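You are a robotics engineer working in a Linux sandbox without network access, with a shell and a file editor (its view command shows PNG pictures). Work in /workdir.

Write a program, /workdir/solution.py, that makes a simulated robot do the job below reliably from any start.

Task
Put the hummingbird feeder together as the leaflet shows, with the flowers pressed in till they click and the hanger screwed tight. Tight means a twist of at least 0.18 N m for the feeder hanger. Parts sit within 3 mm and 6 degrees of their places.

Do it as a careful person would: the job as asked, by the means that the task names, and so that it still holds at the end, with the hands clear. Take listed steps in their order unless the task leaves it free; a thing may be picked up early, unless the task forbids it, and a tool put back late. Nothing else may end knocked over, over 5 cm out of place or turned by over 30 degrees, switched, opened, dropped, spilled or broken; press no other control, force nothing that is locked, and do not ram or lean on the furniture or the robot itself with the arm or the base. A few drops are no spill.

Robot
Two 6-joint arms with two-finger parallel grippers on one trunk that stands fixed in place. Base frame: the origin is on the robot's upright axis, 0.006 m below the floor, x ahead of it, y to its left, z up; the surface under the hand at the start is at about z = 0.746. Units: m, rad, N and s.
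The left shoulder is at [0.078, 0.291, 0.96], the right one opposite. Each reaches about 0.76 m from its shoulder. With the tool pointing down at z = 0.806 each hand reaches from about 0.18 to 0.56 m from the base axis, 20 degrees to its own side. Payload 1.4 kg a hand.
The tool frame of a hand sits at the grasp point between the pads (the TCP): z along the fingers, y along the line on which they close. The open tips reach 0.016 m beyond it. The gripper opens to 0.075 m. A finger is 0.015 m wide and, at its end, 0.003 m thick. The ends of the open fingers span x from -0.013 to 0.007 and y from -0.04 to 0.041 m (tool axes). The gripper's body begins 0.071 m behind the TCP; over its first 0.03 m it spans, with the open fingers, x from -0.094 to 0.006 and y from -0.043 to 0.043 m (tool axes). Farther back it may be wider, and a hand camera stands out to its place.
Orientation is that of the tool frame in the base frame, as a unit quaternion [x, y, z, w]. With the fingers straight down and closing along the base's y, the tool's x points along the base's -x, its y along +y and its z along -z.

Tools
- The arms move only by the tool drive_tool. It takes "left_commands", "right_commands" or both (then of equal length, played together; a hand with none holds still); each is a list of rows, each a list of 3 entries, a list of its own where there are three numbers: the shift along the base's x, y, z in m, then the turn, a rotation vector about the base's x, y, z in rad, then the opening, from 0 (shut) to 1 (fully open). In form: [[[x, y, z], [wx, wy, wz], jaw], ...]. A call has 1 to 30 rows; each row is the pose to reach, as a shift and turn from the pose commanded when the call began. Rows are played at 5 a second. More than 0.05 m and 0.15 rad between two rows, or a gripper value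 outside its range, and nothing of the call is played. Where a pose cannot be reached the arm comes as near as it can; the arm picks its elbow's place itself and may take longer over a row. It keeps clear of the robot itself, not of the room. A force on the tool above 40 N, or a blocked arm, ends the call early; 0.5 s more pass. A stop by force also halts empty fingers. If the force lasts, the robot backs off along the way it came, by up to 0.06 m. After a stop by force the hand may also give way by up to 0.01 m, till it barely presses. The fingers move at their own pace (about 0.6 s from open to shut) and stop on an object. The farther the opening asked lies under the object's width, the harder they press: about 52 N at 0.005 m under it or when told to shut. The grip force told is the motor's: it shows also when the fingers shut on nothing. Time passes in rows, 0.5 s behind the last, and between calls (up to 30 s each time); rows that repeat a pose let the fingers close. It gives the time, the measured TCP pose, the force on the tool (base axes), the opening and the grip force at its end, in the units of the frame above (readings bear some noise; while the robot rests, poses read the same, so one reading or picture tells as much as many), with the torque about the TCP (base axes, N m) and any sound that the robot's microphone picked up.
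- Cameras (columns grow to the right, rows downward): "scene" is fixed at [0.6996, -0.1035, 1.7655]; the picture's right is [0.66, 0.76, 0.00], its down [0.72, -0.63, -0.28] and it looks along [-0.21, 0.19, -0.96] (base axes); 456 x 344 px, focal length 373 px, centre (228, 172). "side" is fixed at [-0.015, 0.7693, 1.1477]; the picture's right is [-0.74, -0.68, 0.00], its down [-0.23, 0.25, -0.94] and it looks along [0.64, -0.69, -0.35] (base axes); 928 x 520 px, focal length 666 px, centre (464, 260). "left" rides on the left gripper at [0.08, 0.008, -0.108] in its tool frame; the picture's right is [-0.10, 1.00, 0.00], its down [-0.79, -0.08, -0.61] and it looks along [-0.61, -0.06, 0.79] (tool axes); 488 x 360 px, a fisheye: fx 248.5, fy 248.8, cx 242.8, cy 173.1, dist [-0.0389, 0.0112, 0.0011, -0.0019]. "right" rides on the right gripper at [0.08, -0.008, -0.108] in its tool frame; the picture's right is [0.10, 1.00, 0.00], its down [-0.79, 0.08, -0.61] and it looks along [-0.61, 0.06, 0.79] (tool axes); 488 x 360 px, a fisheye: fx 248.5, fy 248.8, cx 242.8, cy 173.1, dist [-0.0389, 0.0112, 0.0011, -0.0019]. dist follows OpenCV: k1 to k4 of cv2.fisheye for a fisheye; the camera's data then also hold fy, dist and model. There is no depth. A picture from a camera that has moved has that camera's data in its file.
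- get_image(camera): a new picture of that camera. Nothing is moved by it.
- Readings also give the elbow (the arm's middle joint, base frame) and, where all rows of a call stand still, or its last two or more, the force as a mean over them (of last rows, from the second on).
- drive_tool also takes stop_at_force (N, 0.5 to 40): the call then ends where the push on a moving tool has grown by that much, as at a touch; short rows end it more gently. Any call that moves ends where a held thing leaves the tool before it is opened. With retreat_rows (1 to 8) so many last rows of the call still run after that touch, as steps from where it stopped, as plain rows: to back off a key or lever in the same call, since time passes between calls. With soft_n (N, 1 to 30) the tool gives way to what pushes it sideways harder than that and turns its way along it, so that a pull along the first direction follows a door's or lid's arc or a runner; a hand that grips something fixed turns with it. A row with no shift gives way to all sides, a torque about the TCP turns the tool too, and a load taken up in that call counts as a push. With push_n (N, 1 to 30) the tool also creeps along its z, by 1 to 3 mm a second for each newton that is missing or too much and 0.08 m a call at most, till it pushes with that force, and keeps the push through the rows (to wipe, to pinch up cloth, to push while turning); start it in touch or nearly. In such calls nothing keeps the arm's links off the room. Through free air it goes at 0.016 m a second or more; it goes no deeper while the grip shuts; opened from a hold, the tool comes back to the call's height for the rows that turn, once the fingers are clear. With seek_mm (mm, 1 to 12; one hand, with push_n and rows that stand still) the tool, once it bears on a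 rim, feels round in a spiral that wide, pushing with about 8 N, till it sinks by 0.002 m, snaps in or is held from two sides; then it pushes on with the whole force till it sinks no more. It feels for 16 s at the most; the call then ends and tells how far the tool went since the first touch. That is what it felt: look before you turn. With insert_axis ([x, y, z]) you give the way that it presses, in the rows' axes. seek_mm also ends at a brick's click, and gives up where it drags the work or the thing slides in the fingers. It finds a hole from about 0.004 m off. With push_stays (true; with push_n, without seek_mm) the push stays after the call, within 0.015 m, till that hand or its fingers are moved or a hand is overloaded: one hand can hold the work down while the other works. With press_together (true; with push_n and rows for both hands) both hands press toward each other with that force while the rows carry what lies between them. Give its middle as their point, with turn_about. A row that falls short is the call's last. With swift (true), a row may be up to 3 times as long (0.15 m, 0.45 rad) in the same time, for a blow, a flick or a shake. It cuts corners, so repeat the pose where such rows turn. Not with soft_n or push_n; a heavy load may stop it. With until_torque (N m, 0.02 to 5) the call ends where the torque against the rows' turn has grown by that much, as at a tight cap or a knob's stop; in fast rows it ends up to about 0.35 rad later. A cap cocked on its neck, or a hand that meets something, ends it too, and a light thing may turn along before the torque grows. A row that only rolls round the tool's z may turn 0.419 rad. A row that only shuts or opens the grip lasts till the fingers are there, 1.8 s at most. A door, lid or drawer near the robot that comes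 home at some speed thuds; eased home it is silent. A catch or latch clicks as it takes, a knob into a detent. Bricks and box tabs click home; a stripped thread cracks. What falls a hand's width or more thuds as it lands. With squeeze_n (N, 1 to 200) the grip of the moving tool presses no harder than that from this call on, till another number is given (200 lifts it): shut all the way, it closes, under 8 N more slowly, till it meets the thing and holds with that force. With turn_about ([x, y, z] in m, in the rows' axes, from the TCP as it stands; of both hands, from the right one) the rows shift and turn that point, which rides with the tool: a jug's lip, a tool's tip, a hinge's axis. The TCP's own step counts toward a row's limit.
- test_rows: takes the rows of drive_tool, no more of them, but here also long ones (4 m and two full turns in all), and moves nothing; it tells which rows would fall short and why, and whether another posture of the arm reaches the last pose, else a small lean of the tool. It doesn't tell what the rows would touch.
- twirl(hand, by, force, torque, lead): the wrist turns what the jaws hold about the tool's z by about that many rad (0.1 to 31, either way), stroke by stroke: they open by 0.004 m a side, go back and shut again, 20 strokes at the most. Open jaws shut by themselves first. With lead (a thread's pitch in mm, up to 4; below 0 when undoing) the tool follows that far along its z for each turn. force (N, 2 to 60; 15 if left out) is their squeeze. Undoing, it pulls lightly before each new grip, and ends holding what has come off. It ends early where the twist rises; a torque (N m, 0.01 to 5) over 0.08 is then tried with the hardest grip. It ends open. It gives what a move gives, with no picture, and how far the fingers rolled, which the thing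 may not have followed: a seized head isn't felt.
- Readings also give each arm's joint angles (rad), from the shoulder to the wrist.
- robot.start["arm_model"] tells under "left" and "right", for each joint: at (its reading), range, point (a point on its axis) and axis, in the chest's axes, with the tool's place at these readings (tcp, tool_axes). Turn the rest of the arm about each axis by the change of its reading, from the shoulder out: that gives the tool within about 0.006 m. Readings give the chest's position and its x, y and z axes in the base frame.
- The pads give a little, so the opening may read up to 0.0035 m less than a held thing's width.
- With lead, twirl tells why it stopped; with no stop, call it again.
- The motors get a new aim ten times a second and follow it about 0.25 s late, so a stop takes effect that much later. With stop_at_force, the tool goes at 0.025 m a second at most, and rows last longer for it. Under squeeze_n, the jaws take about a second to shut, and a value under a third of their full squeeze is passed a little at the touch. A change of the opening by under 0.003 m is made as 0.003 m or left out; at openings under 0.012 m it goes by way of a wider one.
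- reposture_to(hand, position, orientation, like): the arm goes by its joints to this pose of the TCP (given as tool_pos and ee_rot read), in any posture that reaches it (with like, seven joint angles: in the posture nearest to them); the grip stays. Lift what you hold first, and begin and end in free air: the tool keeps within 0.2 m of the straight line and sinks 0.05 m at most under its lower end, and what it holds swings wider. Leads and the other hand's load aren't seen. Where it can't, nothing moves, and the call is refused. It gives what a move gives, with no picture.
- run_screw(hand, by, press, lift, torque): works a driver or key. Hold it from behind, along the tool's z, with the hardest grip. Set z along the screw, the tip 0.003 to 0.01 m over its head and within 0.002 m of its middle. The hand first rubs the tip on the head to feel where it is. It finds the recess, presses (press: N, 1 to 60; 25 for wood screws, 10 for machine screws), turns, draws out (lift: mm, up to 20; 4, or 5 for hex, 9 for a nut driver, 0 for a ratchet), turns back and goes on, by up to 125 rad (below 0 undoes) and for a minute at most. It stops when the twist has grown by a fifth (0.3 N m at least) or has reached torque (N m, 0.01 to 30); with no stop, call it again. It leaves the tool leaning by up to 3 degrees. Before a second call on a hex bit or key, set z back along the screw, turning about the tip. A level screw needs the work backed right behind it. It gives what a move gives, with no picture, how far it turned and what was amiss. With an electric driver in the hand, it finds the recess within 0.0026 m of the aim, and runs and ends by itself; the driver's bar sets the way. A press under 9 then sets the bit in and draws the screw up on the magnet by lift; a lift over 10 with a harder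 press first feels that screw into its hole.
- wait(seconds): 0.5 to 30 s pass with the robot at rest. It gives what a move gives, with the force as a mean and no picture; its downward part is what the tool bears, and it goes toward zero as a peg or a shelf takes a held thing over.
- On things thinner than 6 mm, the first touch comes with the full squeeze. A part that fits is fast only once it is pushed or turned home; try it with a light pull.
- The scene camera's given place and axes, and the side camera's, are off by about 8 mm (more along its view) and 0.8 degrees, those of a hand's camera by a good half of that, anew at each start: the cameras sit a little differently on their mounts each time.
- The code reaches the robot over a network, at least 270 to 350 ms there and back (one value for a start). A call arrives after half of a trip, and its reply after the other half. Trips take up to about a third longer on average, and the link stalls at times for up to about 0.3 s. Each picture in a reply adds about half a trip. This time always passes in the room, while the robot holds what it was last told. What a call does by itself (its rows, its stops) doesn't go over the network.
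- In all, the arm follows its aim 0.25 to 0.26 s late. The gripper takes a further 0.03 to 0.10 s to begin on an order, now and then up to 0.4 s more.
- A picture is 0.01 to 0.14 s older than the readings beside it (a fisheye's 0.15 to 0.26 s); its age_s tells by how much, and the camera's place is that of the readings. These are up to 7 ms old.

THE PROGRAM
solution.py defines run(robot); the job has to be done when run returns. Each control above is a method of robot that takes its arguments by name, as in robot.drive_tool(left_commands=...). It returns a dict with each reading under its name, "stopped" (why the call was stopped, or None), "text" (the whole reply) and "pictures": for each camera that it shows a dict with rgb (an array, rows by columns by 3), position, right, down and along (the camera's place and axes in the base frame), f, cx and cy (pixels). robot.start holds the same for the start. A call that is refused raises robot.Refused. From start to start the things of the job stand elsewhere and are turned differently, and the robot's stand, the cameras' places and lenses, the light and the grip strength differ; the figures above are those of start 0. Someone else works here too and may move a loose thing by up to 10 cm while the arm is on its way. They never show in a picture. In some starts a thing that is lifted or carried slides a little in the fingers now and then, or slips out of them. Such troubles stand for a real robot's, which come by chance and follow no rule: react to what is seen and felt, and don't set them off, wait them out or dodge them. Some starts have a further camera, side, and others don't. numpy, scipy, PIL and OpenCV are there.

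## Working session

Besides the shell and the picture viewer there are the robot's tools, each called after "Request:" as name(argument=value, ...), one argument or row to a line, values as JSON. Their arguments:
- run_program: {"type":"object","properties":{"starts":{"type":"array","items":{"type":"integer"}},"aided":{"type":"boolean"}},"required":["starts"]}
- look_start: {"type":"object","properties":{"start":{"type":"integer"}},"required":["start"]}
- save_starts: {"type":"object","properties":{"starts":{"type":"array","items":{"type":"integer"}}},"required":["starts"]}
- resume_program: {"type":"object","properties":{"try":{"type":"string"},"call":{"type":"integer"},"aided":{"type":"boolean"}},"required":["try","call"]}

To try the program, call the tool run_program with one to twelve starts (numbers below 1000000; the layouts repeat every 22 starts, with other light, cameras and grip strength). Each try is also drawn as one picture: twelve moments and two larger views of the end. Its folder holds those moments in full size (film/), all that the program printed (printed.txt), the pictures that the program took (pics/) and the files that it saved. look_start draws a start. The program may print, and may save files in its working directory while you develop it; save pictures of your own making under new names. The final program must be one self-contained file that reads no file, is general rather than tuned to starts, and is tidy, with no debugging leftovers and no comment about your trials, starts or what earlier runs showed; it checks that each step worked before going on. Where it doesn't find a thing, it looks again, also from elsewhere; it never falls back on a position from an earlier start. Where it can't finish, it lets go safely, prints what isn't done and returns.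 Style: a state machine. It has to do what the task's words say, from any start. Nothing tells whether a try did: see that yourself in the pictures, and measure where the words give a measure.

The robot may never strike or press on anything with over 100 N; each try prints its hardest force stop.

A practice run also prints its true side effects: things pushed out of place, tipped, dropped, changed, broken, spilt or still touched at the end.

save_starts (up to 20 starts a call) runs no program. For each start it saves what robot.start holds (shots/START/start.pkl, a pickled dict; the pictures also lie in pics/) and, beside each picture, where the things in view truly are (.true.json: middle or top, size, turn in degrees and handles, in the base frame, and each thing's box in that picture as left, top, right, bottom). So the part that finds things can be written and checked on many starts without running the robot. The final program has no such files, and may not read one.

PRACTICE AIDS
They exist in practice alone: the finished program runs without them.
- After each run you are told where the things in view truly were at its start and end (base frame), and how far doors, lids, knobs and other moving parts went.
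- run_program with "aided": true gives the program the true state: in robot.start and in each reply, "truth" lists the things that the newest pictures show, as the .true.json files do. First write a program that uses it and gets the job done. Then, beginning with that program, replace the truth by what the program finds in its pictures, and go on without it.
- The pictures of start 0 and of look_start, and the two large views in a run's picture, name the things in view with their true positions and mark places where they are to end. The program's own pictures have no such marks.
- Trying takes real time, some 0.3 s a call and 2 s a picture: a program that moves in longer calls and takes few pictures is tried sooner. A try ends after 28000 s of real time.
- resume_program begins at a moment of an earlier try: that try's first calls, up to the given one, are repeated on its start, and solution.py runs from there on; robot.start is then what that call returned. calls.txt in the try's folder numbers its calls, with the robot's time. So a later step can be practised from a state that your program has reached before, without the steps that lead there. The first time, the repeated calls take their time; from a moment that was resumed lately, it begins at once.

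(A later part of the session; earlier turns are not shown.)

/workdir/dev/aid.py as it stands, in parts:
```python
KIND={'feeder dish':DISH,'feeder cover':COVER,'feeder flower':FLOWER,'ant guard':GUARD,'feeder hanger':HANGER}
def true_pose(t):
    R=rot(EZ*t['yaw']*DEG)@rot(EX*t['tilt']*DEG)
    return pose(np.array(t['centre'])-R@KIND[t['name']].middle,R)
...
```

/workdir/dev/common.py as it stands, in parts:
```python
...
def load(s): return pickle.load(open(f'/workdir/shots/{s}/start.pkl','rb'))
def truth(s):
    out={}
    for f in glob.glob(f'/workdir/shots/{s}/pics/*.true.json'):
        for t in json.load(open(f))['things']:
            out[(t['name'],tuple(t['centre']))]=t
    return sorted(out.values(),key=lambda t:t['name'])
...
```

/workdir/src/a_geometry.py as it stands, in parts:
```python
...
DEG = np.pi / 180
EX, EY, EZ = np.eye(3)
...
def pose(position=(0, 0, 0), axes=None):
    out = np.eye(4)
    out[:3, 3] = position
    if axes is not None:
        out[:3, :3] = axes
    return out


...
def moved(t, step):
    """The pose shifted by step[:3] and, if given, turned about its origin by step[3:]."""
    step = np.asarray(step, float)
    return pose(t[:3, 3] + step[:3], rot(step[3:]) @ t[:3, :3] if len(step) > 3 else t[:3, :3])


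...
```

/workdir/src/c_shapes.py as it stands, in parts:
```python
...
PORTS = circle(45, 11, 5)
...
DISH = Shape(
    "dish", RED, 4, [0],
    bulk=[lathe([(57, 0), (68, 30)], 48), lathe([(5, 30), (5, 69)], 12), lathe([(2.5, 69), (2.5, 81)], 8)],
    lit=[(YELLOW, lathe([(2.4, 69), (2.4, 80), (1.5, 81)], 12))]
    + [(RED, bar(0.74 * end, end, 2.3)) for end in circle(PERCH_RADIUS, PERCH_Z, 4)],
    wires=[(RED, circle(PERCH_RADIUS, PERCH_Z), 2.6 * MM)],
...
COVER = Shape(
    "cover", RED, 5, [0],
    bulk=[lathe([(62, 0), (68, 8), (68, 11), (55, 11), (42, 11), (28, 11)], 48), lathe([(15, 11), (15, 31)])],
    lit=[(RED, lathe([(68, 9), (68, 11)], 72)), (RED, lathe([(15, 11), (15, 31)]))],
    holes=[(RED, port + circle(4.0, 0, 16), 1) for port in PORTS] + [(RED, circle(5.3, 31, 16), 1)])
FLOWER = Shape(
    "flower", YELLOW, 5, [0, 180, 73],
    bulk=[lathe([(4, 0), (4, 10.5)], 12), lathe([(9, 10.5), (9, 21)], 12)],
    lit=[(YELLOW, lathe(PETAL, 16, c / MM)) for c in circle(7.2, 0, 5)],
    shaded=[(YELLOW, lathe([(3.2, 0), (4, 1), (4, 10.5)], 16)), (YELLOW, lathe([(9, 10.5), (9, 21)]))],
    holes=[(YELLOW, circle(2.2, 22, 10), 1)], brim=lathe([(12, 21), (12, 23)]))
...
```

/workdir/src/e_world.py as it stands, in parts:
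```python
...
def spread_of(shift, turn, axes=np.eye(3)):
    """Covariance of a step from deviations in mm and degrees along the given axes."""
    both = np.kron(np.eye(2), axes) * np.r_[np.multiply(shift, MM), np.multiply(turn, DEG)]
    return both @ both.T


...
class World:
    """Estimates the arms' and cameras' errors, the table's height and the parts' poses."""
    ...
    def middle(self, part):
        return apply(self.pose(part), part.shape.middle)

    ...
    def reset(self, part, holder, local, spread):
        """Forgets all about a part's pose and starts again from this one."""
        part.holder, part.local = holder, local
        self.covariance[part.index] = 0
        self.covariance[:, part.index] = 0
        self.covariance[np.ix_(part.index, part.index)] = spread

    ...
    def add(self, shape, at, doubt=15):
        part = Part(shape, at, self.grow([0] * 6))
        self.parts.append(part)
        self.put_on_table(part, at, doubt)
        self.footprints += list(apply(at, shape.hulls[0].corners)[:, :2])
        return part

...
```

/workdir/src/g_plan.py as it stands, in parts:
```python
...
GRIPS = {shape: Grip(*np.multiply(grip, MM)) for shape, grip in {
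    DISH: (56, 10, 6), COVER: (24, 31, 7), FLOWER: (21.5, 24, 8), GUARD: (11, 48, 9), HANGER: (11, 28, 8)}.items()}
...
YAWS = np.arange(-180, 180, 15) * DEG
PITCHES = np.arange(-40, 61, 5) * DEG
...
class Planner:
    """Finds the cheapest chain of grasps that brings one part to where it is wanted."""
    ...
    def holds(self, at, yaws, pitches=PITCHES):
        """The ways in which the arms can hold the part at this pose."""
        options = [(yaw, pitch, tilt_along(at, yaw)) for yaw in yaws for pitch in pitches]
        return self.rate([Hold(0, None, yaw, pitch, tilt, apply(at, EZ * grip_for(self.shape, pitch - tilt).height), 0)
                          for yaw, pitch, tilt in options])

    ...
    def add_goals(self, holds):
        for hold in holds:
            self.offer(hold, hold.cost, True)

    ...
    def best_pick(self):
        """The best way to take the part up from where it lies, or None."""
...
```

```bash
cd /workdir && cat dev/mk.sh dev/aid.py dev/rec.py dev/xlib.py dev/x3.py dev/fake.py dev/show.py dev/common.py dev/lib.py
```

```text
#!/bin/sh
cd /workdir
if [ -z "$1" ]; then cat src/*.py > solution.py; else cat src/*.py dev/aid.py dev/rec.py $(for f in "$@"; do echo dev/$f; done) > solution.py; fi
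python3 -m py_compile solution.py && rm -rf __pycache__
KIND={'feeder dish':DISH,'feeder cover':COVER,'feeder flower':FLOWER,'ant guard':GUARD,'feeder hanger':HANGER}
def true_pose(t):
    R=rot(EZ*t['yaw']*DEG)@rot(EX*t['tilt']*DEG)
    return pose(np.array(t['centre'])-R@KIND[t['name']].middle,R)
def draw(pic,items,S=3):
    im=cv2.resize(np.clip(pic.rgb,0,255).astype(np.uint8),None,fx=S,fy=S,interpolation=cv2.INTER_CUBIC)
    for px,col in items:
        for u in px: cv2.circle(im,tuple(int(v) for v in np.round(((u+0.5)*S-0.5)*16)),12,col,-1,cv2.LINE_AA,4)
    return im
import pickle, time, traceback, sys
np.set_printoptions(precision=2, suppress=True, linewidth=170)
class Recorder:
    def __init__(s, robot):
        s.r=robot; s.start=robot.start; s.Refused=robot.Refused; s.log=[('start',{},robot.start)]; s.last=robot.start; s.truth=[t for t in robot.start.get('truth',[]) if t['name'] in KIND]
    def __getattr__(s, name):
        def f(**k):
            try: r=getattr(s.r,name)(**k)
            except s.Refused as e:
                s.log.append((name,k,str(e))); raise
            s.log.append((name,k,r))
            if name!='get_image': s.last=r
            if r.get('truth'): s.truth=[t for t in r['truth'] if t['name'] in KIND]
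            return r
        return f
OUT=None; REC=None
def say(*a):
    print(len(REC.log)-1,*a,file=OUT or sys.stdout,flush=True)
def recorded(main):
    def run(robot):
        global OUT,REC
        REC=Recorder(robot); live=getattr(robot,'replay',None) is not True
        if live: OUT=open('o.txt','w')
        try: main(REC)
        except Exception:
            say(traceback.format_exc()); print(traceback.format_exc()[-200:])
        finally:
            if live: pickle.dump(REC.log,open('log.pkl','wb')); OUT.close()
    return run
def extra(r):
    known=('t','text','pictures','truth','chest position','chest axes')
    return {k:v for k,v in r.items() if k not in known and not k.startswith(('left_','right_')) and 'allow' not in k and v is not None}
GRIP={DISH:(56,10,6),COVER:(24,30,7),FLOWER:(22,23,8),GUARD:(11,48,9),HANGER:(11,28,8)}
def tool_on(shape,at,yaw,pitch,g=None):
    h,w,d=g or GRIP[shape]; axes=tool_axes(yaw,pitch)
    return pose(apply(at,EZ*h*MM)-axes[:,2]*d*MM,axes)
def mm(v): return (np.asarray(v)*1e3).round(1)
def st6(s): return f'{mm(s[:3])} {(s[3:]/DEG).round(1)}'
class Lab(Rig):
    def begin(s):
        W=s.world; s.L,s.R=W.arms['left'],W.arms['right']
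        T=list(REC.truth)
        for a in(s.L,s.R): s.park(a)
        p=s.picture('scene')
        T=REC.truth+[t for t in T if all(norm(np.array(t['centre'])-u['centre'])>.01 for u in REC.truth)]
        W.table=T[0]['centre'][2]-KIND[T[0]['name']].middle[2] if T[0]['tilt']==0 else W.table
        for t in T: W.add(KIND[t['name']],true_pose(t),4)
        s.P={k:[p for p in W.parts if p.shape is k] for k in GRIP}
        s.report(W.see(p))
        for a in(s.L,s.R):
            for w in (50,75):
                s.grip(a,w*MM); f=W.see_fingers(s.picture(a.name)); say('fingers',f.support,mm(a.errors[20:]))
            d=W.middle(s.P[DISH][0]); b=a.kinematics.bearing(d)
            for db,r,h,p in ((0,.27,.95,0),(.35,.35,.9,15),(-.2,.33,.9,10)):
                t=s.station(a,b+db*np.sign(a.kinematics.base[1]),r,h,p*DEG)
                s.travel(a,t); s.look(a.name)
            s.park(a)
    def report(s,F):
        say('  see',' '.join(f'{p.shape.name[0]}:{f.support:.2f}/{f.surprise:.0f}/{f.share:.1f}' for p,f in F.items() if f.share>0.15)); return F
    def look(s,c): return s.report(Rig.look(s,c))
    def true(s,part):
        c=[t for t in REC.truth if KIND[t['name']] is part.shape]
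        if not c: return None
        t=min(c,key=lambda t:norm(t['centre']-s.world.middle(part)))
        return f"{part.shape.name} true {mm(t['centre'])} tilt {t['tilt']} yaw {t['yaw']} est-true {mm(s.world.middle(part)-t['centre'])} tilt {tilt_of(s.world.pose(part))/DEG:.1f}"
    def pick(s,a,part,yaw,pitch,g=None,squeeze=200,lift=.03):
        W=s.world; g=g or GRIP[part.shape]; G=lambda:tool_on(part.shape,W.pose(part),yaw,pitch,g)
        s.park(W.arms[OTHER[a.name]])
        s.servos[a].opening=min(g[1]+22,75)*MM
        s.travel(a,moved(G(),EZ*.05)); f=s.look(a.name)[part]
        if not f.good:
            t=min([t for t in REC.truth if KIND[t['name']] is part.shape],key=lambda t:norm(t['centre']-W.middle(part)))
            if norm(t['centre']-W.middle(part))>.012:
                say('moved'); W.put_on_table(part,true_pose(t),5); s.travel(a,moved(G(),EZ*.05)); s.look(a.name)
        s.glide(a,moved(G(),EZ*.015)); s.look(a.name)
        s.settle(a,G()); s.look(a.name); say('before',s.true(part),st6(step_to(a.tool,G())))
        r=s.grip(a,0,squeeze_n=squeeze); say('gripped',mm(a.width),REC.last[a.name+'_grasp_force'],r)
        W.attach(part,a); W.loosen(part,spread_of([.7,1.5,.7],[1,1,1],a.tool[:3,:3]))
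        if part.shape is FLOWER: part.spin_known=False; W.loosen(part,spread_of([0]*3,[0,0,10],W.pose(part)[:3,:3]))
        s.glide(a,moved(a.tool,EZ*lift)); s.look(a.name); say('lifted',s.true(part),a.force,mm(a.width))
    def tool_for(s,part,at): return at@inv(part.local)
    def put(s,a,part,at,hover=.015):
        W=s.world
        s.travel(a,moved(s.tool_for(part,at),EZ*hover)); s.look(a.name)
        G=s.tool_for(part,at)
        r=s.glide(a,moved(G,-EZ*.001),.003,free=False); say('down',st6(step_to(G,a.tool)),a.force,extra(REC.last))
        s.release(a,part); W.loosen(part,spread_of([1,1,2],[3,3,3])); W.settle(part)
        s.glide(a,moved(a.tool,EZ*.04)); s.look(a.name); say('put',s.true(part))
    def release(s,a,part,holder=None):
        s.world.attach(part,holder); r=s.grip(a,a.width+16*MM); say('released',extra(REC.last))
    def plumb(s,part,point,yaw,tilt=0):
        """tool pose that has the held part's origin at point with that tilt"""
        lean=np.arctan2(-part.local[0,2],-part.local[2,2])
        t=pose((0,0,0),tool_axes(yaw,lean+tilt))@part.local
        return s.tool_for(part,pose(point,rot(turn_onto(t[:3,2],-tool_axes(yaw,tilt)[:,2]))@t[:3,:3]))
    def bring(s,part,goals,squeeze=200):
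        W=s.world
        for i in range(5):
            t0=time.time(); P=Planner(W,part); P.add_goals(goals(P)); h=P.best_pick(); say('pick',h.arm.name,h.yaw/DEG,h.pitch/DEG,h.tilt/DEG,P.cost_from(h),time.time()-t0)
            g=np.array(grip_for(part.shape,h.pitch-h.tilt))/MM; g[1]+=h.gap/MM-22; a=h.arm
            s.pick(a,part,h.yaw,h.pitch,tuple(g),squeeze)
            c,h,final=P.next[grasp_key(a,h.pitch-h.tilt)]; say('release',final,h.yaw/DEG,h.pitch/DEG,h.tilt/DEG,h.point)
            if final: return h
            def at():
                t=s.plumb(part,(0,0,0),h.yaw,h.tilt)@part.local
                return moved(t,np.r_[(h.point-apply(t,EZ*g[0]*MM))[:2],W.table-apply(t,part.shape.points)[:,2].min()])
            s.travel(a,moved(s.tool_for(part,at()),EZ*.025)); W.loosen(part,spread_of([.3]*3,[1,4,1],a.tool[:3,:3])); s.look(a.name); say(s.true(part))
            s.put(a,part,at(),.01)
            t=min([t for t in REC.truth if KIND[t['name']] is part.shape],key=lambda t:norm(t['centre']-W.middle(part)))
            if t['tilt']==0 and part.shape is HANGER: W.put_on_table(part,true_pose(t),3)
    def onto_rod(s,part,z0):
        W=s.world; dish=s.P[DISH][0]
        h=s.bring(part,lambda P:[h._replace(cost=h.cost+((h.pitch-.3)/.35)**2) for h in P.holds(moved(W.pose(dish),EZ*z0*MM),YAWS)]); a=h.arm
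        G=lambda z:s.plumb(part,apply(W.pose(dish),EZ*z*MM),h.yaw)
        s.travel(a,G(105)); s.look(a.name); s.settle(a,G(86)); s.look(a.name); say(s.true(part),s.true(dish))
        for z in (76,64,z0-1):
            s.glide(a,G(z),.003 if z>60 else .008,free=False); say(z,st6(step_to(G(z),a.tool)),a.force,extra(REC.last))
        s.release(a,part,dish); W.loosen(part,spread_of([1,1,3],[2,2,2])); W.loosen(dish,spread_of([2,2,0],[0,0,2]))
        s.glide(a,moved(a.tool,EZ*.05)); s.look(a.name); say(s.true(part),s.true(dish),mm(part.local[:3,3]))
    def closeups(s,a,part,views):
        W=s.world; s.park(W.arms[OTHER[a.name]]); s.servos[a].opening=.075
        for dyaw,pitch,elev,dist in views:
            m=W.middle(part); yaw=a.kinematics.bearing(m)+dyaw*DEG; ax=tool_axes(yaw,pitch*DEG)
            eye=m+dist*(EZ*np.sin(elev*DEG)-rot(EZ*yaw)[:,0]*np.cos(elev*DEG)); T=pose(eye-ax@a.mount[:3,3],ax)
            c=Relief(W).clearance(T[None],gripper_at(.075).points)[0]
            if c<.006 or a.posture(T)[1]<.02: say('skip view',c); continue
            s.travel(a,moved(T,EZ*.012)); s.glide(a,T); s.hold(a,2); s.look(a.name); say('closeup',part.shape.name)
@recorded
def run(robot):
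    s=Lab(robot); s.begin(); W=s.world; L,R=s.L,s.R
    dish,cover,guard,hg=(s.P[k][0] for k in(DISH,COVER,GUARD,HANGER))
    mode={0.3228:'A',0.3029:'B',0.2937:'C',0.3441:'D'}[robot.start['left_tool_pos'][0]]
    rack={'A':((.47,-.075),(.475,-.265)),'B':((.48,.03),(.485,-.16)),'C':((.465,-.01),(.45,-.2)),'D':((.485,.03),(.505,-.16))}[mode]
    W.obstacles.append((np.array(rack[0]),np.array(rack[1]),.022,W.table+.016))
    if mode=='D':
        V=[(0,0,75,.06),(0,10,45,.06),(20,30,25,.06),(-20,42,12,.065),(30,42,12,.065)]
        fl=sorted(s.P[FLOWER],key=lambda p:R.kinematics.distance(W.middle(p)))
        s.closeups(R,[p for p in fl if tilt_of(W.pose(p))<1][0],V)
        for a in (L,R): s.closeups(a,[p for p in fl if tilt_of(W.pose(p))>1][0],V)
        s.closeups(L,hg,[(0,0,75,.08),(-30,10,45,.08),(-45,30,25,.08),(-45,42,12,.08)]); s.closeups(R,hg,[(-30,10,45,.08),(-30,40,15,.08),(45,40,15,.08)])
        s.closeups(R,guard,[(0,0,75,.08),(0,20,45,.08),(0,42,15,.08)])
        s.closeups(L,cover,[(0,0,75,.11),(0,20,35,.11),(0,52,5,.12)])
        s.closeups(L,dish,[(0,0,75,.14),(0,25,35,.12),(0,60,0,.14)])
    s.onto_rod(cover,23)
    if mode in 'CD':
        free=list(PORTS)
        for f in sorted(s.P[FLOWER],key=lambda p:tilt_of(W.pose(p))):
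            def goals(P): return [h._replace(cost=h.cost+((h.pitch-.38)/.3)**2) for q in free for h in P.holds(moved(W.pose(cover),W.pose(cover)[:3,:3]@(q-EZ*.0105)),YAWS,PITCHES[8:18])]
            h=s.bring(f,goals,200 if mode=='C' else 25); a=h.arm
            port=free.pop(int(np.argmin([norm((apply(W.pose(cover),q)-h.point)[:2]) for q in free])))
            G=lambda z:s.plumb(f,apply(W.pose(cover),port+EZ*z*MM),h.yaw)
            s.travel(a,G(25)); s.look(a.name)
            for k in range(5):
                s.settle(a,G(5)); s.look(a.name); say(s.true(f),s.true(cover))
                s.glide(a,G(-5),.002,push=1.5,free=False); e=step_to(G(0),a.tool); s.picture(a.name); say('touch',st6(e),a.force,s.true(f))
                if e[2]<-.003: break
                W.loosen(dish,spread_of([1,1,0],[0,0,1])); W.loosen(f,spread_of([.5]*3,[1,4,1],a.tool[:3,:3]))
            n0=len(s.sounds)
            s.glide(a,G(-10.5),.003,push=3,free=False)
            for n in(6,9,13,18,24,30):
                s.hold(a,3,push=n); s.call('wait',seconds=.5); say('push',n,st6(step_to(G(0),a.tool)),a.force,s.sounds[n0:])
                if len(s.sounds)>n0 and len(free)!=4: break
            s.hold(a,6); s.picture(a.name); say('eased',st6(step_to(G(0),a.tool)),s.true(f),s.true(cover))
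            s.release(a,f,cover); W.reset(f,cover,pose(port-EZ*.0105),spread_of([.3,.3,2],[1,1,10])); f.spin_known=False; W.loosen(dish,spread_of([4,4,0],[0,0,3]));W.loosen(cover,spread_of([0,0,0],[0,0,4]))
            s.glide(a,moved(a.tool,EZ*.05)); s.look(a.name); say(s.true(f),mm(f.local[:3,3]-port),s.sounds[n0:])
        return
    s.onto_rod(guard,54)
    h=s.bring(hg,lambda P:[h for h in P.holds(moved(W.pose(dish),EZ*.07),YAWS,[0.]) if h.arm is L]); a=L
    b=a.kinematics.bearing(W.middle(dish))
    G=lambda z,y=0:s.plumb(hg,apply(W.pose(dish),EZ*z*MM),b+y*DEG)
    s.travel(a,G(110,90)); s.look(a.name)
    for k in range(4):
        s.settle(a,G(86,90)); s.look(a.name); say(s.true(hg),s.true(dish))
        s.glide(a,G(74,90),.002,push=1.5,free=False); e=step_to(G(0,90),a.tool); s.picture(a.name); say('touch',st6(e),a.force,s.true(hg),s.sounds)
        if e[2]<.0795: break
    z=e[2]/MM; push=4 if mode=='A' else 10
    for stroke in range(12):
        s.hold(a,3,push=push)
        for y0 in(90,30,-30):
            path=[a.kinematics.solve(a.reading_for(G(z,y)))[0] for y in np.linspace(y0,y0-60,10)[1:]]
            st=s.follow(a,path+path[-1:]*2,push,free=False); s.picture('side')
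            t={t['name']:t for t in REC.truth}
            say(stroke,y0-60,push,st6(step_to(G(0,y0-60),a.tool)),a.force,a.moment,st,s.sounds,*[(mm(t[k]['centre']),t[k]['yaw'],t[k]['tilt']) for k in('feeder hanger','feeder dish') if k in t])
        z=step_to(G(0,-90),a.tool)[2]/MM
        s.hold(a,4); s.grip(a,.042)
        W.attach(hg,dish); W.loosen(dish,spread_of([3,3,0],[0,0,10])); dish.spin_known=cover.spin_known=False; W.loosen(cover,spread_of([0,0,0],[0,0,10]))
        W.reset(hg,dish,pose(EZ*z*MM),spread_of([.3,.3,2],[1,1,20])); hg.spin_known=False
        T=lambda y:tool_at(apply(W.pose(dish),EZ*(z+12)*MM),b+y*DEG,0.,GRIPS[HANGER])
        s.follow(a,[a.kinematics.solve(a.reading_for(T(y)))[0] for y in np.linspace(-90,90,26)[1:]]); s.hold(a,1); s.look(a.name)
        s.settle(a,T(90)); s.grip(a,0); W.attach(hg,a)
        if stroke>=5: push=min(push+5,32)
    s.grip(a,.05); s.glide(a,moved(a.tool,EZ*.09))
"""Dry run of solution.py against an ideal arm with stale pictures (catches programming errors)."""
from common import *
import sys
from scipy.spatial.transform import Rotation
ns={}; exec(compile(open('/workdir/solution.py').read(),'/workdir/solution.py','exec'),ns)
class Fake:
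    replay=True
    class Refused(Exception): pass
    def __init__(s,n):
        s.start=load(n); s.start['truth']=truth(n); s.st={k:v for k,v in s.start.items() if k not in('pictures','arm_model')}; s.st['stopped']=None
        s.K={h:ns['Kinematics'](s.start,h) for h in('left','right')}; s.T0={h:s.T(h) for h in s.K}
    def T(s,h): return ns['pose'](s.st[h+'_tool_pos'],Rotation.from_quat(s.st[h+'_ee_rot']).as_matrix())
    def drive_tool(s,**k):
        for h in s.K:
            rows=k.get(h+'_commands')
            if not rows: continue
            assert len(rows)<=30; T0=s.T(h); P=T0
            for a,b,j in rows:
                T=ns['moved'](T0,np.r_[a,b]); d=ns['step_to'](P,T); P=T
                assert np.linalg.norm(d[:3])<=.05 and np.linalg.norm(d[3:])<=.15,d
            q,room=s.K[h].solve(T)
            if room<-.02: print('UNREACHABLE',room)
            s.st.update({h+'_tool_pos':T[:3,3],h+'_ee_rot':Rotation.from_matrix(T[:3,:3]).as_quat(),h+'_grip_width':j*.075 or .023,h+'_joint angles':np.insert(q,2,0)})
        return dict(s.st)
    def wait(s,**k): return dict(s.st)
    twirl=wait
    def get_image(s,camera):
        p=dict(s.start['pictures'][camera])
        if camera in s.K:
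            D=s.T(camera)@ns['inv'](s.T0[camera]); p['position']=ns['apply'](D,p['position']); p['rgb']=p['rgb']*0+100
            for k in('right','down','along'): p[k]=D[:3,:3]@p[k]
        return dict(pictures={camera:p},truth=s.start['truth'])
if len(sys.argv)>2: ns['World'].see=lambda s,p:{q:type('F',(),dict(good=True,share=0)) for q in s.parts}
ns['run'](Fake(int(sys.argv[1])))
from common import *
import sys
L=getlog(sys.argv[1]); cols=int(sys.argv[2]); scale=float(sys.argv[3]); ims=[];lab=[]
for a in sys.argv[4:]:
    if '-' in a: ns=[(n,) for n in range(int(a.split('-')[0]),min(int(a.split('-')[1])+1,len(L)))]
    else: ns=[tuple(map(int,a.split(',')))]
    for n in ns:
        if L[n[0]][0]!='get_image': continue
        c=L[n[0]][1]['camera']; im=L[n[0]][2]['pictures'][c]['rgb']
        if len(n)>1: _,x,y,r=n; im=im[max(y-r,0):y+r,max(x-r,0):x+r]
        elif c=='side': im=cv2.resize(im,(488,273),interpolation=cv2.INTER_AREA)
        ims.append(im); lab.append(f'{n[0]} {c}')
sheet(ims,cols,scale=scale,labels=lab)
import pickle, json, glob, numpy as np, cv2, os
def load(s): return pickle.load(open(f'/workdir/shots/{s}/start.pkl','rb'))
def truth(s):
    out={}
    for f in glob.glob(f'/workdir/shots/{s}/pics/*.true.json'):
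        for t in json.load(open(f))['things']:
            out[(t['name'],tuple(t['centre']))]=t
    return sorted(out.values(),key=lambda t:t['name'])
def sheet(ims,cols,name='/workdir/dev/a.png',scale=1,labels=None):
    ims=[cv2.resize(np.ascontiguousarray(i[...,::-1]),None,fx=scale,fy=scale,interpolation=cv2.INTER_CUBIC if scale>=1 else cv2.INTER_AREA) for i in ims]
    H=max(i.shape[0] for i in ims);W=max(i.shape[1] for i in ims)
    ims=[cv2.copyMakeBorder(i,0,H-i.shape[0],0,W-i.shape[1],0) for i in ims]
    for k,i in enumerate(ims): cv2.putText(i,str(labels[k] if labels else k),(3,14),0,0.5,(255,255,0),1)
    while len(ims)%cols: ims.append(ims[0]*0)
    cv2.imwrite(name,np.vstack([np.hstack(ims[i:i+cols]) for i in range(0,len(ims),cols)]))
def rundir(n): return sorted(glob.glob(f'/workdir/runs/{n:03d}_*') if isinstance(n,int) else glob.glob(f'/workdir/runs/{n}*'))[0]
def getlog(n): return pickle.load(open(rundir(n)+'/log.pkl','rb'))
np.set_printoptions(precision=4,suppress=True,linewidth=170)
import os
os.environ['OMP_NUM_THREADS']='1';os.environ['OPENBLAS_NUM_THREADS']='1'
from common import *
for f in sorted(glob.glob('/workdir/src/*.py')): exec(compile(open(f).read(),f,'exec'))
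exec(open('/workdir/dev/aid.py').read())
```

View /workdir/start0/pics/000_side.png

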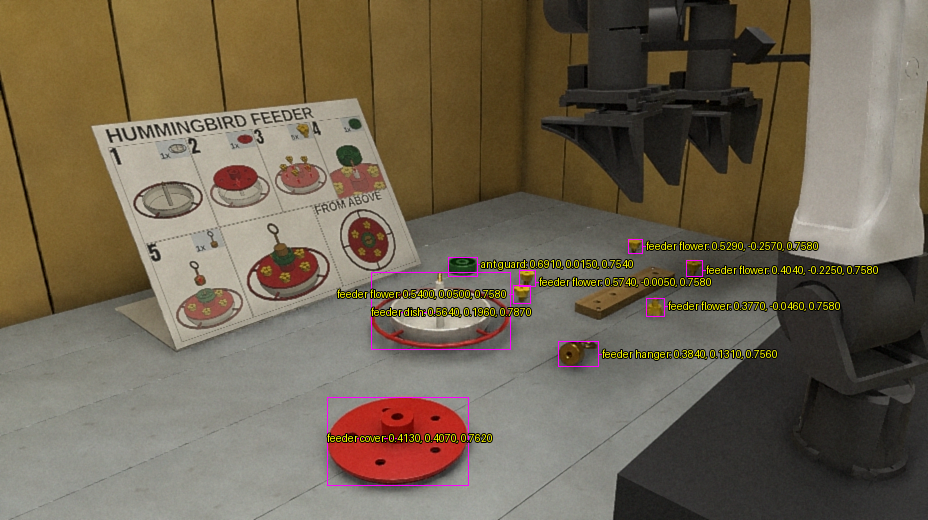

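```bash
cd /workdir/dev && sh mk.sh xlib.py x3.py && for s in 6 1; do echo == $s; timeout 300 python3 fake.py $s q 2>&1 | grep -v '  see' | cut -c1-200 | tail -32; done
```

```text
== 6
25 skip view -0.013394205986947627
25 skip view -0.02422748626650495
25 skip view -0.004246228446436406
29 closeup dish
29 skip view -0.0024939135041400773
33 closeup dish
33 pick left 29.999999999999996 20.0 0.0 0.2576878486617722 0.08749222755432129
41 before cover true [523. 504. 750.] tilt 0 yaw 24.0 est-true [ 0.   0.  -0.1] tilt 0.0 [0.1 0.6 0.6] [-0.  -0.1  0.1]
42 gripped 23.0 0.1 None
44 lifted cover true [523. 504. 750.] tilt 0 yaw 24.0 est-true [ 1.4  0.3 36.7] tilt 0.5 [-0.2  0.1 -0.3] 23.0
44 release True -14.999999999999998 20.0 0.0 [0.39 0.23 0.78]
51 cover true [523. 504. 750.] tilt 0 yaw 24.0 est-true [-133.2 -277.7   85. ] tilt 0.1 dish true [390. 226. 775.] tilt 0 yaw -15.0 est-true [ 0.   0.  -0.1] tilt 0.0
52 76 [-0.1  0.6 -0.7] [-0.   0.1  0.1] [-0.2  0.1 -0.3] {}
53 64 [-0.1  0.7 -0.7] [-0.   0.1  0.1] [-0.2  0.1 -0.3] {}
54 22 [-0.2  0.9 -0.7] [-0.   0.1  0.2] [-0.2  0.1 -0.3] {}
55 released {}
57 cover true [523. 504. 750.] tilt 0 yaw 24.0 est-true [-133.2 -277.1   21.2] tilt 0.1 dish true [390. 226. 775.] tilt 0 yaw -15.0 est-true [ 0.   0.  -0.1] tilt 0.0 [-0.5  0.8 21.3]
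57 Traceback (most recent call last):
  File "/workdir/solution.py", line 1298, in run
    try: main(REC)
         ~~~~^^^^^
  File "/workdir/solution.py", line 1423, in run
    h=s.bring(f,goals,200 if mode=='C' else 25); a=h.arm
  File "/workdir/solution.py", line 1373, in bring
    t0=time.time(); P=Planner(W,part); P.add_goals(goals(P)); h=P.best_pick(); say('pick',h.arm.name,h.yaw/DEG,h.pitch/DEG,h.tilt/DEG,P.cost_from(h),time.time()-t0)
                                                                                          ^^^^^
AttributeError: 'NoneType' object has no attribute 'arm'

/DEG,h.tilt/DEG,P.cost_from(h),time.time()-t0)
                                                                                          ^^^^^
AttributeError: 'NoneType' object has no attribute 'arm'

== 1
84 gripped 23.0 0.1 None
86 lifted hanger true [ 405. -104.  741.] tilt 102 yaw -45.0 est-true [ 0.8  0.8 34. ] tilt 102.3 [ 0.7  0.2 -0.5] 23.0
86 release False 90.0 -35.0 14.999999999999998 [ 0.39 -0.16  0.75]
88 hanger true [ 405. -104.  741.] tilt 102 yaw -45.0 est-true [-15.4 -64.   53.7] tilt 14.6
91 down [ 0.4  0.1 -1.5] [-0.1 -0.2 -0. ] [ 0.7  0.2 -0.5] {}
92 released {}
94 put hanger true [ 405. -104.  741.] tilt 102 yaw -45.0 est-true [-15.7 -64.4  27.6] tilt 0.1
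94 pick left -59.99999999999999 20.0 0.02822506358374391 5.4524179058407745 1.1960198879241943
95 Traceback (most recent call last):
  File "/workdir/solution.py", line 1298, in run
    try: main(REC)
         ~~~~^^^^^
  File "/workdir/solution.py", line 1442, in run
    h=s.bring(hg,lambda P:[h for h in P.holds(moved(W.pose(dish),EZ*.07),YAWS,[0.]) if h.arm is L]); a=L
  File "/workdir/solution.py", line 1375, in bring
    s.pick(a,part,h.yaw,h.pitch,tuple(g),squeeze)
    ~~~~~~^^^^^^^^^^^^^^^^^^^^^^^^^^^^^^^^^^^^^^^
  File "/workdir/solution.py", line 1344, in pick
    s.travel(a,moved(G(),EZ*.05)); f=s.look(a.name)[part]
    ~~~~~~~~^^^^^^^^^^^^^^^^^^^^^
  File "/workdir/solution.py", line 1251, in travel
    stopped = self.follow(arm, self.route(arm, tool))
                               ~~~~~~~~~~^^^^^^^^^^^
  File "/workdir/solution.py", line 1233, in route
    raise Setback(f"the {arm.name} arm cannot reach there")
Setback: the left arm cannot reach there

                          ~~~~~~~~~~^^^^^^^^^^^
  File "/workdir/solution.py", line 1233, in route
    raise Setback(f"the {arm.name} arm cannot reach there")
Setback: the left arm cannot reach there
```

```bash
cd /workdir/dev && cat > t1.py <<'E'
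from lib import *
import sys
s=int(sys.argv[1]); st=load(s); W=World(st); T=[t for t in truth(s) if t['name'] in KIND]
d=[t for t in T if t['name']=='feeder dish'][0]; W.table=d['centre'][2]-DISH.middle[2]
for t in T: W.add(KIND[t['name']],true_pose(t),4); print(t['name'],t['centre'],t['tilt'],t['yaw'],t.get('size'))
P={k:[p for p in W.parts if p.shape is k] for k in GRIPS}
dish,cover=P[DISH][0],P[COVER][0]
W.reset(cover,dish,pose(EZ*.023),spread_of([1]*3,[1]*3))
for f in P[FLOWER]:
    Q=Planner(W,f)
    g=[h for q in PORTS for h in Q.holds(moved(W.pose(cover),W.pose(cover)[:3,:3]@(q-EZ*.0105)),YAWS,PITCHES[8:18])]
    Q.add_goals(g); print(len(g),sorted({(h.arm.name,round(h.pitch/DEG)) for h in g})); print(W.middle(f),Q.best_pick())
E
python3 t1.py 6; cat ../shots/6/pics/000_scene.true.json | head -c 1500
```

```text
ant guard [0.626, -0.094, 0.742] 0 -133.0 [0.048, 0.048, 0.016]
feeder cover [0.523, 0.504, 0.75] 0 24.0 [0.136, 0.136, 0.031]
feeder dish [0.39, 0.226, 0.775] 0 -15.0 [0.187, 0.187, 0.081]
feeder flower [0.502, 0.104, 0.746] 180 3.0 [0.024, 0.024, 0.023]
feeder flower [0.524, -0.124, 0.746] 0 -6.0 [0.024, 0.024, 0.023]
feeder flower [0.596, -0.005, 0.746] 0 -11.0 [0.024, 0.024, 0.023]
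feeder flower [0.537, -0.24, 0.746] 0 -119.0 [0.024, 0.024, 0.023]
feeder flower [0.44, 0.025, 0.746] 0 -130.0 [0.024, 0.024, 0.023]
feeder hanger [0.335, 0.003, 0.744] 102 77.0 [0.028, 0.028, 0.074]
387 [('left', 0), ('left', 5), ('left', 10), ('left', 15), ('left', 20)]
[0.502  0.104  0.7459] Hold(cost=np.float64(0.877069908710071), arm=<lib.Arm object at 0x7f458052de50>, yaw=np.float64(1.0471975511965976), pitch=np.float64(0.8726646259971648), tilt=np.float64(3.141592653589793), point=array([0.502 , 0.104 , 0.7449]), gap=np.float64(0.022))
387 [('left', 0), ('left', 5), ('left', 10), ('left', 15), ('left', 20)]
[ 0.524  -0.124   0.7459] Hold(cost=np.float64(0.1107242171701485), arm=<lib.Arm object at 0x7f458052de50>, yaw=np.float64(0.2617993877991494), pitch=np.float64(0.3490658503988659), tilt=np.float64(0.0), point=array([ 0.524 , -0.124 ,  0.7559]), gap=np.float64(0.022))
387 [('left', 0), ('left', 5), ('left', 10), ('left', 15), ('left', 20)]
[ 0.596  -0.005   0.7459] Hold(cost=np.float64(0.3469658978749021), arm=<lib.Arm object at 0x7f45802842f0>, yaw=np.float64(-0.5235987755982988), pitch=np.float64(0.6108652381980153), tilt=np.float64(0.0), point=array([ 0.596 , -0.005 ,  0.7559]), gap=np.float64(0.022))
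387 [('left', 0), ('left', 5), ('left', 10), ('left', 15), ('left', 20)]
[ 0.537  -0.24    0.7459] Hold(cost=np.float64(0.10192580685296992), arm=<lib.Arm object at 0x7f458052de50>, yaw=np.float64(0.0), pitch=np.float64(0.3490658503988659), tilt=np.float64(0.0), point=array([ 0.537 , -0.24  ,  0.7559]), gap=np.float64(0.022))
387 [('left', 0), ('left', 5), ('left', 10), ('left', 15), ('left', 20)]
[0.44   0.025  0.7459] Hold(cost=np.float64(0.09439927557545162), arm=<lib.Arm object at 0x7f45802842f0>, yaw=np.float64(-0.5235987755982988), pitch=np.float64(0.3490658503988659), tilt=np.float64(0.0), point=array([0.44  , 0.025 , 0.7559]), gap=np.float64(0.022))
{"time_s": 0.0, "things": [{"name": "feeder dish", "centre": [0.39, 0.226, 0.775], "size": [0.187, 0.187, 0.081], "yaw": -15.0, "tilt": 0, "foot_top_z": [0.734, 0.815], "box": [228, 133, 290, 187]}, {"name": "feeder cover", "centre": [0.523, 0.504, 0.75], "size": [0.136, 0.136, 0.031], "yaw": 24.0, "tilt": 0, "foot_top_z": [0.734, 0.765], "box": [337, 132, 383, 174]}, {"name": "ant guard", "centre": [0.626, -0.094, 0.742], "size": [0.048, 0.048, 0.016], "yaw": -133.0, "tilt": 0, "foot_top_z": [0.734, 0.75], "box": [192, 273, 210, 292]}, {"name": "feeder flower", "centre": [0.502, 0.104, 0.746], "size": [0.024, 0.024, 0.023], "yaw": 3.0, "tilt": 180, "foot_top_z": [0.734, 0.757], "box": [238, 205, 246, 214]}, {"name": "feeder flower", "centre": [0.524, -0.124, 0.746], "size": [0.024, 0.024, 0.023], "yaw": -6.0, "tilt": 0, "foot_top_z": [0.734, 0.757], "box": [170, 249, 179, 258]}, {"name": "feeder flower", "centre": [0.596, -0.005, 0.746], "size": [0.024, 0.024, 0.023], "yaw": -11.0, "tilt": 0, "foot_top_z": [0.734, 0.757], "box": [220, 252, 229, 261]}, {"name": "feeder flower", "centre": [0.537, -0.24, 0.746], "size":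 [0.024, 0.024, 0.023], "yaw": -119.0, "tilt": 0, "foot_top_z": [0.734, 0.757], "box": [132, 274, 142, 284]}, {"name": "feeder flower", "centre": [0.44, 0.025, 0.746], "size": [0.024, 0.024, 0.023], "yaw": -130.0, "tilt": 0, "foot_top_z": [0.734, 0.757], "box": [203, 198, 212, 206]}, {"name": "feeder hanger", "centre": [0.335, 0.003, 0.744], "size": [0.028, 0.028
```

```bash
cd /workdir && ls runs; cat runs/007_start1/o.txt | cut -c1-220 | sed -n 40,110p
```

```text
003_start0
004_start1
004_start11
004_start16
004_start21
005_start1
006_start1
006_start16
006_start8
007_start1
007_start16
007_start8
008_start0
008_start1
008_start2
008_start3
59    nudge [-0.7 -0.3 -1.3] -> [ 0.4  0.7 -1.4] [0.1 0.  0.4] [-0.2 -1.  -0.4]
60    nudge [ 0.4  0.7 -1.4] -> [ 0.3 -0.5  1.1] [-0.1 -0.3  0.1] [-0.9 -0.2  0.4]
61   see d:0.69/1/0.4 c:0.62/0/0.9 a:0.80/0/0.9 h:0.58/1/1.0 f:0.63/0/0.7
61 cover true [370. 120. 832.] tilt 1 yaw -90.0 est-true [-0.1  0.8 -1. ] tilt 0.3 dish true [370. 120. 772.] tilt 0 yaw -87.0 est-true [ 0.3  0.2 -0.5] tilt 0.0
63 76 [1.  1.1 0.3] [0.3 0.  0.4] [-0.4  0.2 -1.4] {"left joints allow a turn about the tool's z of": [2.094, -2.094]} cover true [371. 121. 824.] tilt 1 yaw -90.0 est-true [ 0.3  0.5 -1.2] tilt 0.3 dish true [370. 120. 
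65 70 [ 0.3  0.8 -0. ] [ 0.  -0.4  0.1] [ 0.5 -0.5 -0.3] {"left joints allow a turn about the tool's z of": [2.094, -2.094]} cover true [371. 121. 817.] tilt 0 yaw -90.0 est-true [-0.3  0.1 -0.5] tilt 0.4 dish true [370.
67 66 [-0.5  0.5 -0.3] [-0.1  0.   0.1] [-0.3  1.1 -0.8] {"left joints allow a turn about the tool's z of": [2.094, -2.094]} cover true [370. 120. 814.] tilt 0 yaw -90.0 est-true [-0.1  0.8 -1.8] tilt 0.1 dish true [370.
69 62 [-0.1  0.3 -0.5] [0.  0.1 0.1] [-0.2  0.9 -0.6] {"left joints allow a turn about the tool's z of": [2.094, -2.094]} cover true [370. 120. 809.] tilt 1 yaw -90.0 est-true [ 0.2  0.6 -1.1] tilt 0.1 dish true [370. 12
71 58 [0.2 0.1 0.9] [0.  0.1 0.1] [ 1.7  0.4 -0.9] {"left joints allow a turn about the tool's z of": [2.094, -2.094]} cover true [370. 120. 806.] tilt 1 yaw -90.0 est-true [ 0.4  0.4 -0.6] tilt 0.1 dish true [370. 120. 
73 54 [ 0.4 -0.   0.5] [0.  0.1 0.1] [-0.1  0.5  0.6] {"left joints allow a turn about the tool's z of": [2.094, -2.094]} cover true [371. 120. 802.] tilt 0 yaw -90.0 est-true [-0.3  0.2 -1. ] tilt 0.1 dish true [370. 12
75 48 [-0.3 -0.7 -0.6] [-0.1  0.   0. ] [-0.4  1.2 -0.9] {"left joints allow a turn about the tool's z of": [2.094, -2.094]} cover true [370. 119. 795.] tilt 0 yaw -90.0 est-true [ 0.   0.6 -1.1] tilt 0.1 dish true [370.
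77 38 [ 0.2 -0.9  0.6] [-0.1 -0.3 -0.2] [-0.4  0.  -0.4] {"left joints allow a turn about the tool's z of": [2.094, -2.094]} cover true [371. 119. 786.] tilt 0 yaw -90.0 est-true [-0.4  0.3 -0.9] tilt 0.4 dish true [370.
79 28 [-0.3 -0.2 -0.3] [-0.1 -0.1 -0.3] [-0.5  0.7  0.3] {"left joints allow a turn about the tool's z of": [2.094, -2.094]} cover true [370. 119. 776.] tilt 0 yaw -90.0 est-true [ 0.   1.  -1.8] tilt 0.1 dish true [370.
81 22 [ 0.3 -1.   0.9] [-0.1  0.  -0.2] [-0.1  0.3 -0.5] {"left joints allow a turn about the tool's z of": [2.094, -2.094]} cover true [371. 119. 771.] tilt 0 yaw -90.0 est-true [-0.4  0.2 -1.6] tilt 0.1 dish true [370.
83 19 [ 0.9 -1.3  3.1] [-0.1 -0.1 -0. ] [0.  0.5 1.3] {"left joints allow a turn about the tool's z of": [2.094, -2.094]} cover true [371. 118. 770.] tilt 0 yaw -90.0 est-true [ 0.2  0.9 -1.4] tilt 0.1 dish true [371. 11
84 released {"left joints allow a turn about the tool's z of": [2.094, -2.094]}
86   see d:0.70/4/0.8 c:0.84/1/0.9 a:0.77/1/0.8 h:0.57/2/1.0 f:0.59/0/1.0
86 cover true [371. 118. 770.] tilt 0 yaw -90.0 est-true [ 0.4  0.4 -0.9] tilt 0.1 dish true [371. 119. 772.] tilt 0 yaw -87.0 est-true [ 0.2  0.  -0.6] tilt 0.0 [ 0.2 -0.6 22.7]
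89   see d:0.77/2/0.5 c:0.86/4/0.5 a:0.88/1/1.0 f:0.80/12/1.0 h:0.76/2/1.0
91   see d:0.75/13/0.5 c:0.89/1/0.4 a:0.83/3/1.0 f:0.67/9/1.0 h:0.76/3/1.0
93    nudge [-0.7 -0.9 -0.5] -> [-0.5 -0.2 -0.5] [-0.1  0.1  0.2] [-1.9  0.6  0.3]
94   see d:0.74/7/0.4 c:0.94/1/0.4 a:0.81/0/1.0 f:0.63/3/1.0 h:0.76/1/1.0
94 before flower true [ 384. -239.  743.] tilt 0 yaw -129.0 est-true [-0.6 -0.6 -0.4] tilt 0.0 [-0.6  0.7 -0. ] [-0.   0.   0.4]
95 gripped 21.6 59.5 {"right joints allow a turn about the tool's z of": [2.094, -2.094]}
97   see d:0.76/2/0.4 c:0.90/1/0.4 a:0.85/1/1.0 f:0.55/5/1.0 h:0.78/4/1.0
97 lifted flower true [ 383. -240.  770.] tilt 1 yaw -129.0 est-true [-1.8 -0.1 -0.4] tilt 0.6 [ 0.5 -0.1 -0.6] 21.6
99   see d:0.71/6/0.7 c:0.80/2/1.0 f:0.41/2/1.0 f:0.82/2/1.0 f:0.76/0/1.0 f:0.65/1/1.0
101   see f:0.52/21/0.5 h:0.61/33/1.0 f:0.62/33/1.0 f:0.64/32/1.0
103   see f:0.62/17/0.5 h:0.64/24/1.0 f:0.60/2/1.0 f:0.56/0/1.0
105   see f:0.60/15/0.5 h:0.64/3/1.0 f:0.73/2/1.0 f:0.62/1/1.0
109   see d:0.67/1/0.8 c:0.78/1/0.8 f:0.54/8/1.0
111   see d:0.64/1/0.7 c:0.77/2/0.8 f:0.47/9/1.0
112    nudge [-1.7 -1.  -4. ] -> [-0.9 -0.6 -0.6] [0.1 0.1 0.1] [0.8 0.4 0.6]
113    nudge [-0.9 -0.6 -0.6] -> [1.2 0.1 1.6] [-0.  -0.2 -0.1] [ 1.   0.3 -0.5]
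114    nudge [1.2 0.1 1.6] -> [0.6 0.5 1.2] [ 0.1 -0.  -0. ] [ 0.   0.1 -0.7]
115    nudge [0.6 0.5 1.2] -> [-0.2  1.2  0.9] [ 0.1 -0.1  0.1] [-0.3 -0.7 -1.3]
116    nudge [-0.2  1.2  0.9] -> [-0.6 -0.1 -0.8] [ 0.1 -0.1  0.1] [-2.  -0.3  0.6]
117   see d:0.63/3/0.7 c:0.78/1/0.7 f:0.50/7/1.0
118    nudge [-0.9  0.3 -1.7] -> [-1.1 -1.1 -0.6] [-0.2  0.2 -0.2] [-0.1  0.3  0.8]
119    nudge [-1.1 -1.1 -0.6] -> [1.3 2.2 1.5] [ 0.4 -0.2  0.1] [ 0.4 -0.2 -0.1]
120    nudge [1.3 2.2 1.5] -> [-0.1 -1.3 -0.4] [-0.2  0.3 -0.2] [-0.2  0.  -0.2]
121    nudge [-0.1 -1.3 -0.4] -> [-0.4 -1.6 -2.9] [-0.1 -0.1  0.1] [ 1.3  1.3 -0.3]
122    nudge [-0.4 -1.6 -2.9] -> [1.1 0.9 3. ] [-0.1 -0.  -0.2] [-0.5 -0.2  0.5]
122 flower true [327. 104. 776.] tilt 4 yaw -81.0 est-true [ 0.  -0.3 -0.4] tilt 0.1 cover true [371. 118. 770.] tilt 0 yaw -90.0 est-true [-0.   0.2 -0.3] tilt 0.2
124 -3 [-0.8 -0.5 -1.5] [0.1 0.  0.2] [-1.2  0.4  0. ] {"right joints allow a turn about the tool's z of": [2.094, -2.094]} flower true [327. 105. 776.] tilt 4 yaw -81.0 est-true [ 0.3 -1.  -0.9] tilt 0.1
126 -8 [-0.3  0.3 -8. ] [-0.3  0.2  0.1] [0.9 2.3 0.1] {"right joints allow a turn about the tool's z of": [2.094, -2.094]} flower true [328. 105. 769.] tilt 4 yaw -81.0 est-true [-0.2 -0.3 -0.4] tilt 0.4
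127 push 5 169.0 [  1.5   2.4 -10. ] [ 0.2 -0.1  0.1] [-0.79 -0.91  2.52] {"right joints allow a turn about the tool's z of": [2.094, -2.094]}
128 push 10 171.0 [  3.9   7.7 -11.6] [ 1.3 -0.8  0.3] [-1.21 -1.69  6.11] {"right joints allow a turn about the tool's z of": [2.094, -2.094], 'heard': 'snap'}
129 push 15 173.0 [  7.7  12.6 -13.3] [ 2.6 -1.8 -0.1] [-2.36 -2.84 11.54] {"right joints allow a turn about the tool's z of": [2.094, -2.094]}
130 push 20 175.0 [ 16.2  25.7 -14.5] [ 5.5 -3.7  0.1] [-2.6  -3.83 14.32] {"right joints allow a turn about the tool's z of": [2.094, -2.094]}
131 push 28 177.0 [ 31.9  47.6 -16.3] [10.5 -6.9  0. ] [-3.14 -4.38 17.62] {"right joints allow a turn about the tool's z of": [2.094, -2.094]}
132 flower true [362. 155. 766.] tilt 1 yaw -79.0 est-true [ 0.2  0.2 -5. ] tilt 12.5 cover true [405. 167. 770.] tilt 0 yaw -93.0 est-true [-34.  -48.8  -0.3] tilt 0.2
133 released {"right joints allow a turn about the tool's z of": [2.094, -2.094]}
135   see d:0.01/0/0.6 c:0.14/9/0.8 f:0.76/15/0.7
135 flower true [355. 134. 766.] tilt 0 yaw -75.0 est-true [  8.4  17.2 -10. ] tilt 8.9 [ 61.6   2.  -20.7]
138   see d:0.10/4/0.3 f:0.72/9/0.9 f:0.63/4/0.5 f:0.63/0/1.0 f:0.62/1/1.0
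140   see f:0.65/3/1.0 f:0.58/1/1.0 f:0.63/1/1.0 f:0.64/1/1.0
142    nudge [-0.5 -0.7  0.6] -> [ 0.5 -0.8  0.4] [-0.3 -0.3  0. ] [ 0.1  0.4 -0.5]
143    nudge [ 0.5 -0.8  0.4] -> [0.7 0.8 0.7] [ 0.5 -0.  -0.1] [ 1.8  0.7 -1.1]
144    nudge [0.7 0.8 0.7] -> [ 0.7 -0.8  1.1] [-0.2  0.1 -0.1] [ 1.   0.7 -0.4]
145    nudge [ 0.7 -0.8  1.1] -> [0.6 0.9 0.1] [ 0.2 -0.4  0.3] [-2.  -0.8  0.2]
146    nudge [0.6 0.9 0.1] -> [-0.2  0.6  0.6] [0. 0. 0.] [ 0.3  0.3 -0.4]
147   see f:0.52/1/1.0 f:0.63/1/1.0 f:0.58/0/0.9 f:0.64/1/1.0
147 before flower true [570. -54. 743.] tilt 0 yaw -128.0 est-true [-0.5 -0.2 -0.3] tilt 0.0 [-0.1  0.   0.8] [ 0.  -0.   0.1]
148 gripped 22.2 60.4 {"right joints allow a turn about the tool's z of": [2.094, -2.094]}
150   see f:0.44/3/1.0 f:0.66/0/1.0 f:0.72/1/0.2 f:0.64/1/1.0
150 lifted flower true [568. -54. 770.] tilt 0 yaw -128.0 est-true [-0.  -0.8  0.5] tilt 0.5 [ 0.6  0.7 -1. ] 22.2
152   see d:0.10/4/0.8 c:0.04/1/0.9 f:0.49/0/1.0 f:0.00/0/0.4 f:0.54/1/1.0
154   see d:0.12/5/0.7 c:0.03/2/0.7 f:0.50/3/1.0 f:0.00/0/0.4 f:0.56/1/1.0
155    nudge [-0.2  0.3 -6. ] -> [-0.4 -0.   0.8] [ 0.1  0.1 -0.1] [-0.6 -1.9  0.5]
156    nudge [-0.4 -0.   0.8] -> [0.  0.5 0.6] [0.2 0.1 0.1] [ 0.3  0.6 -0.3]
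```

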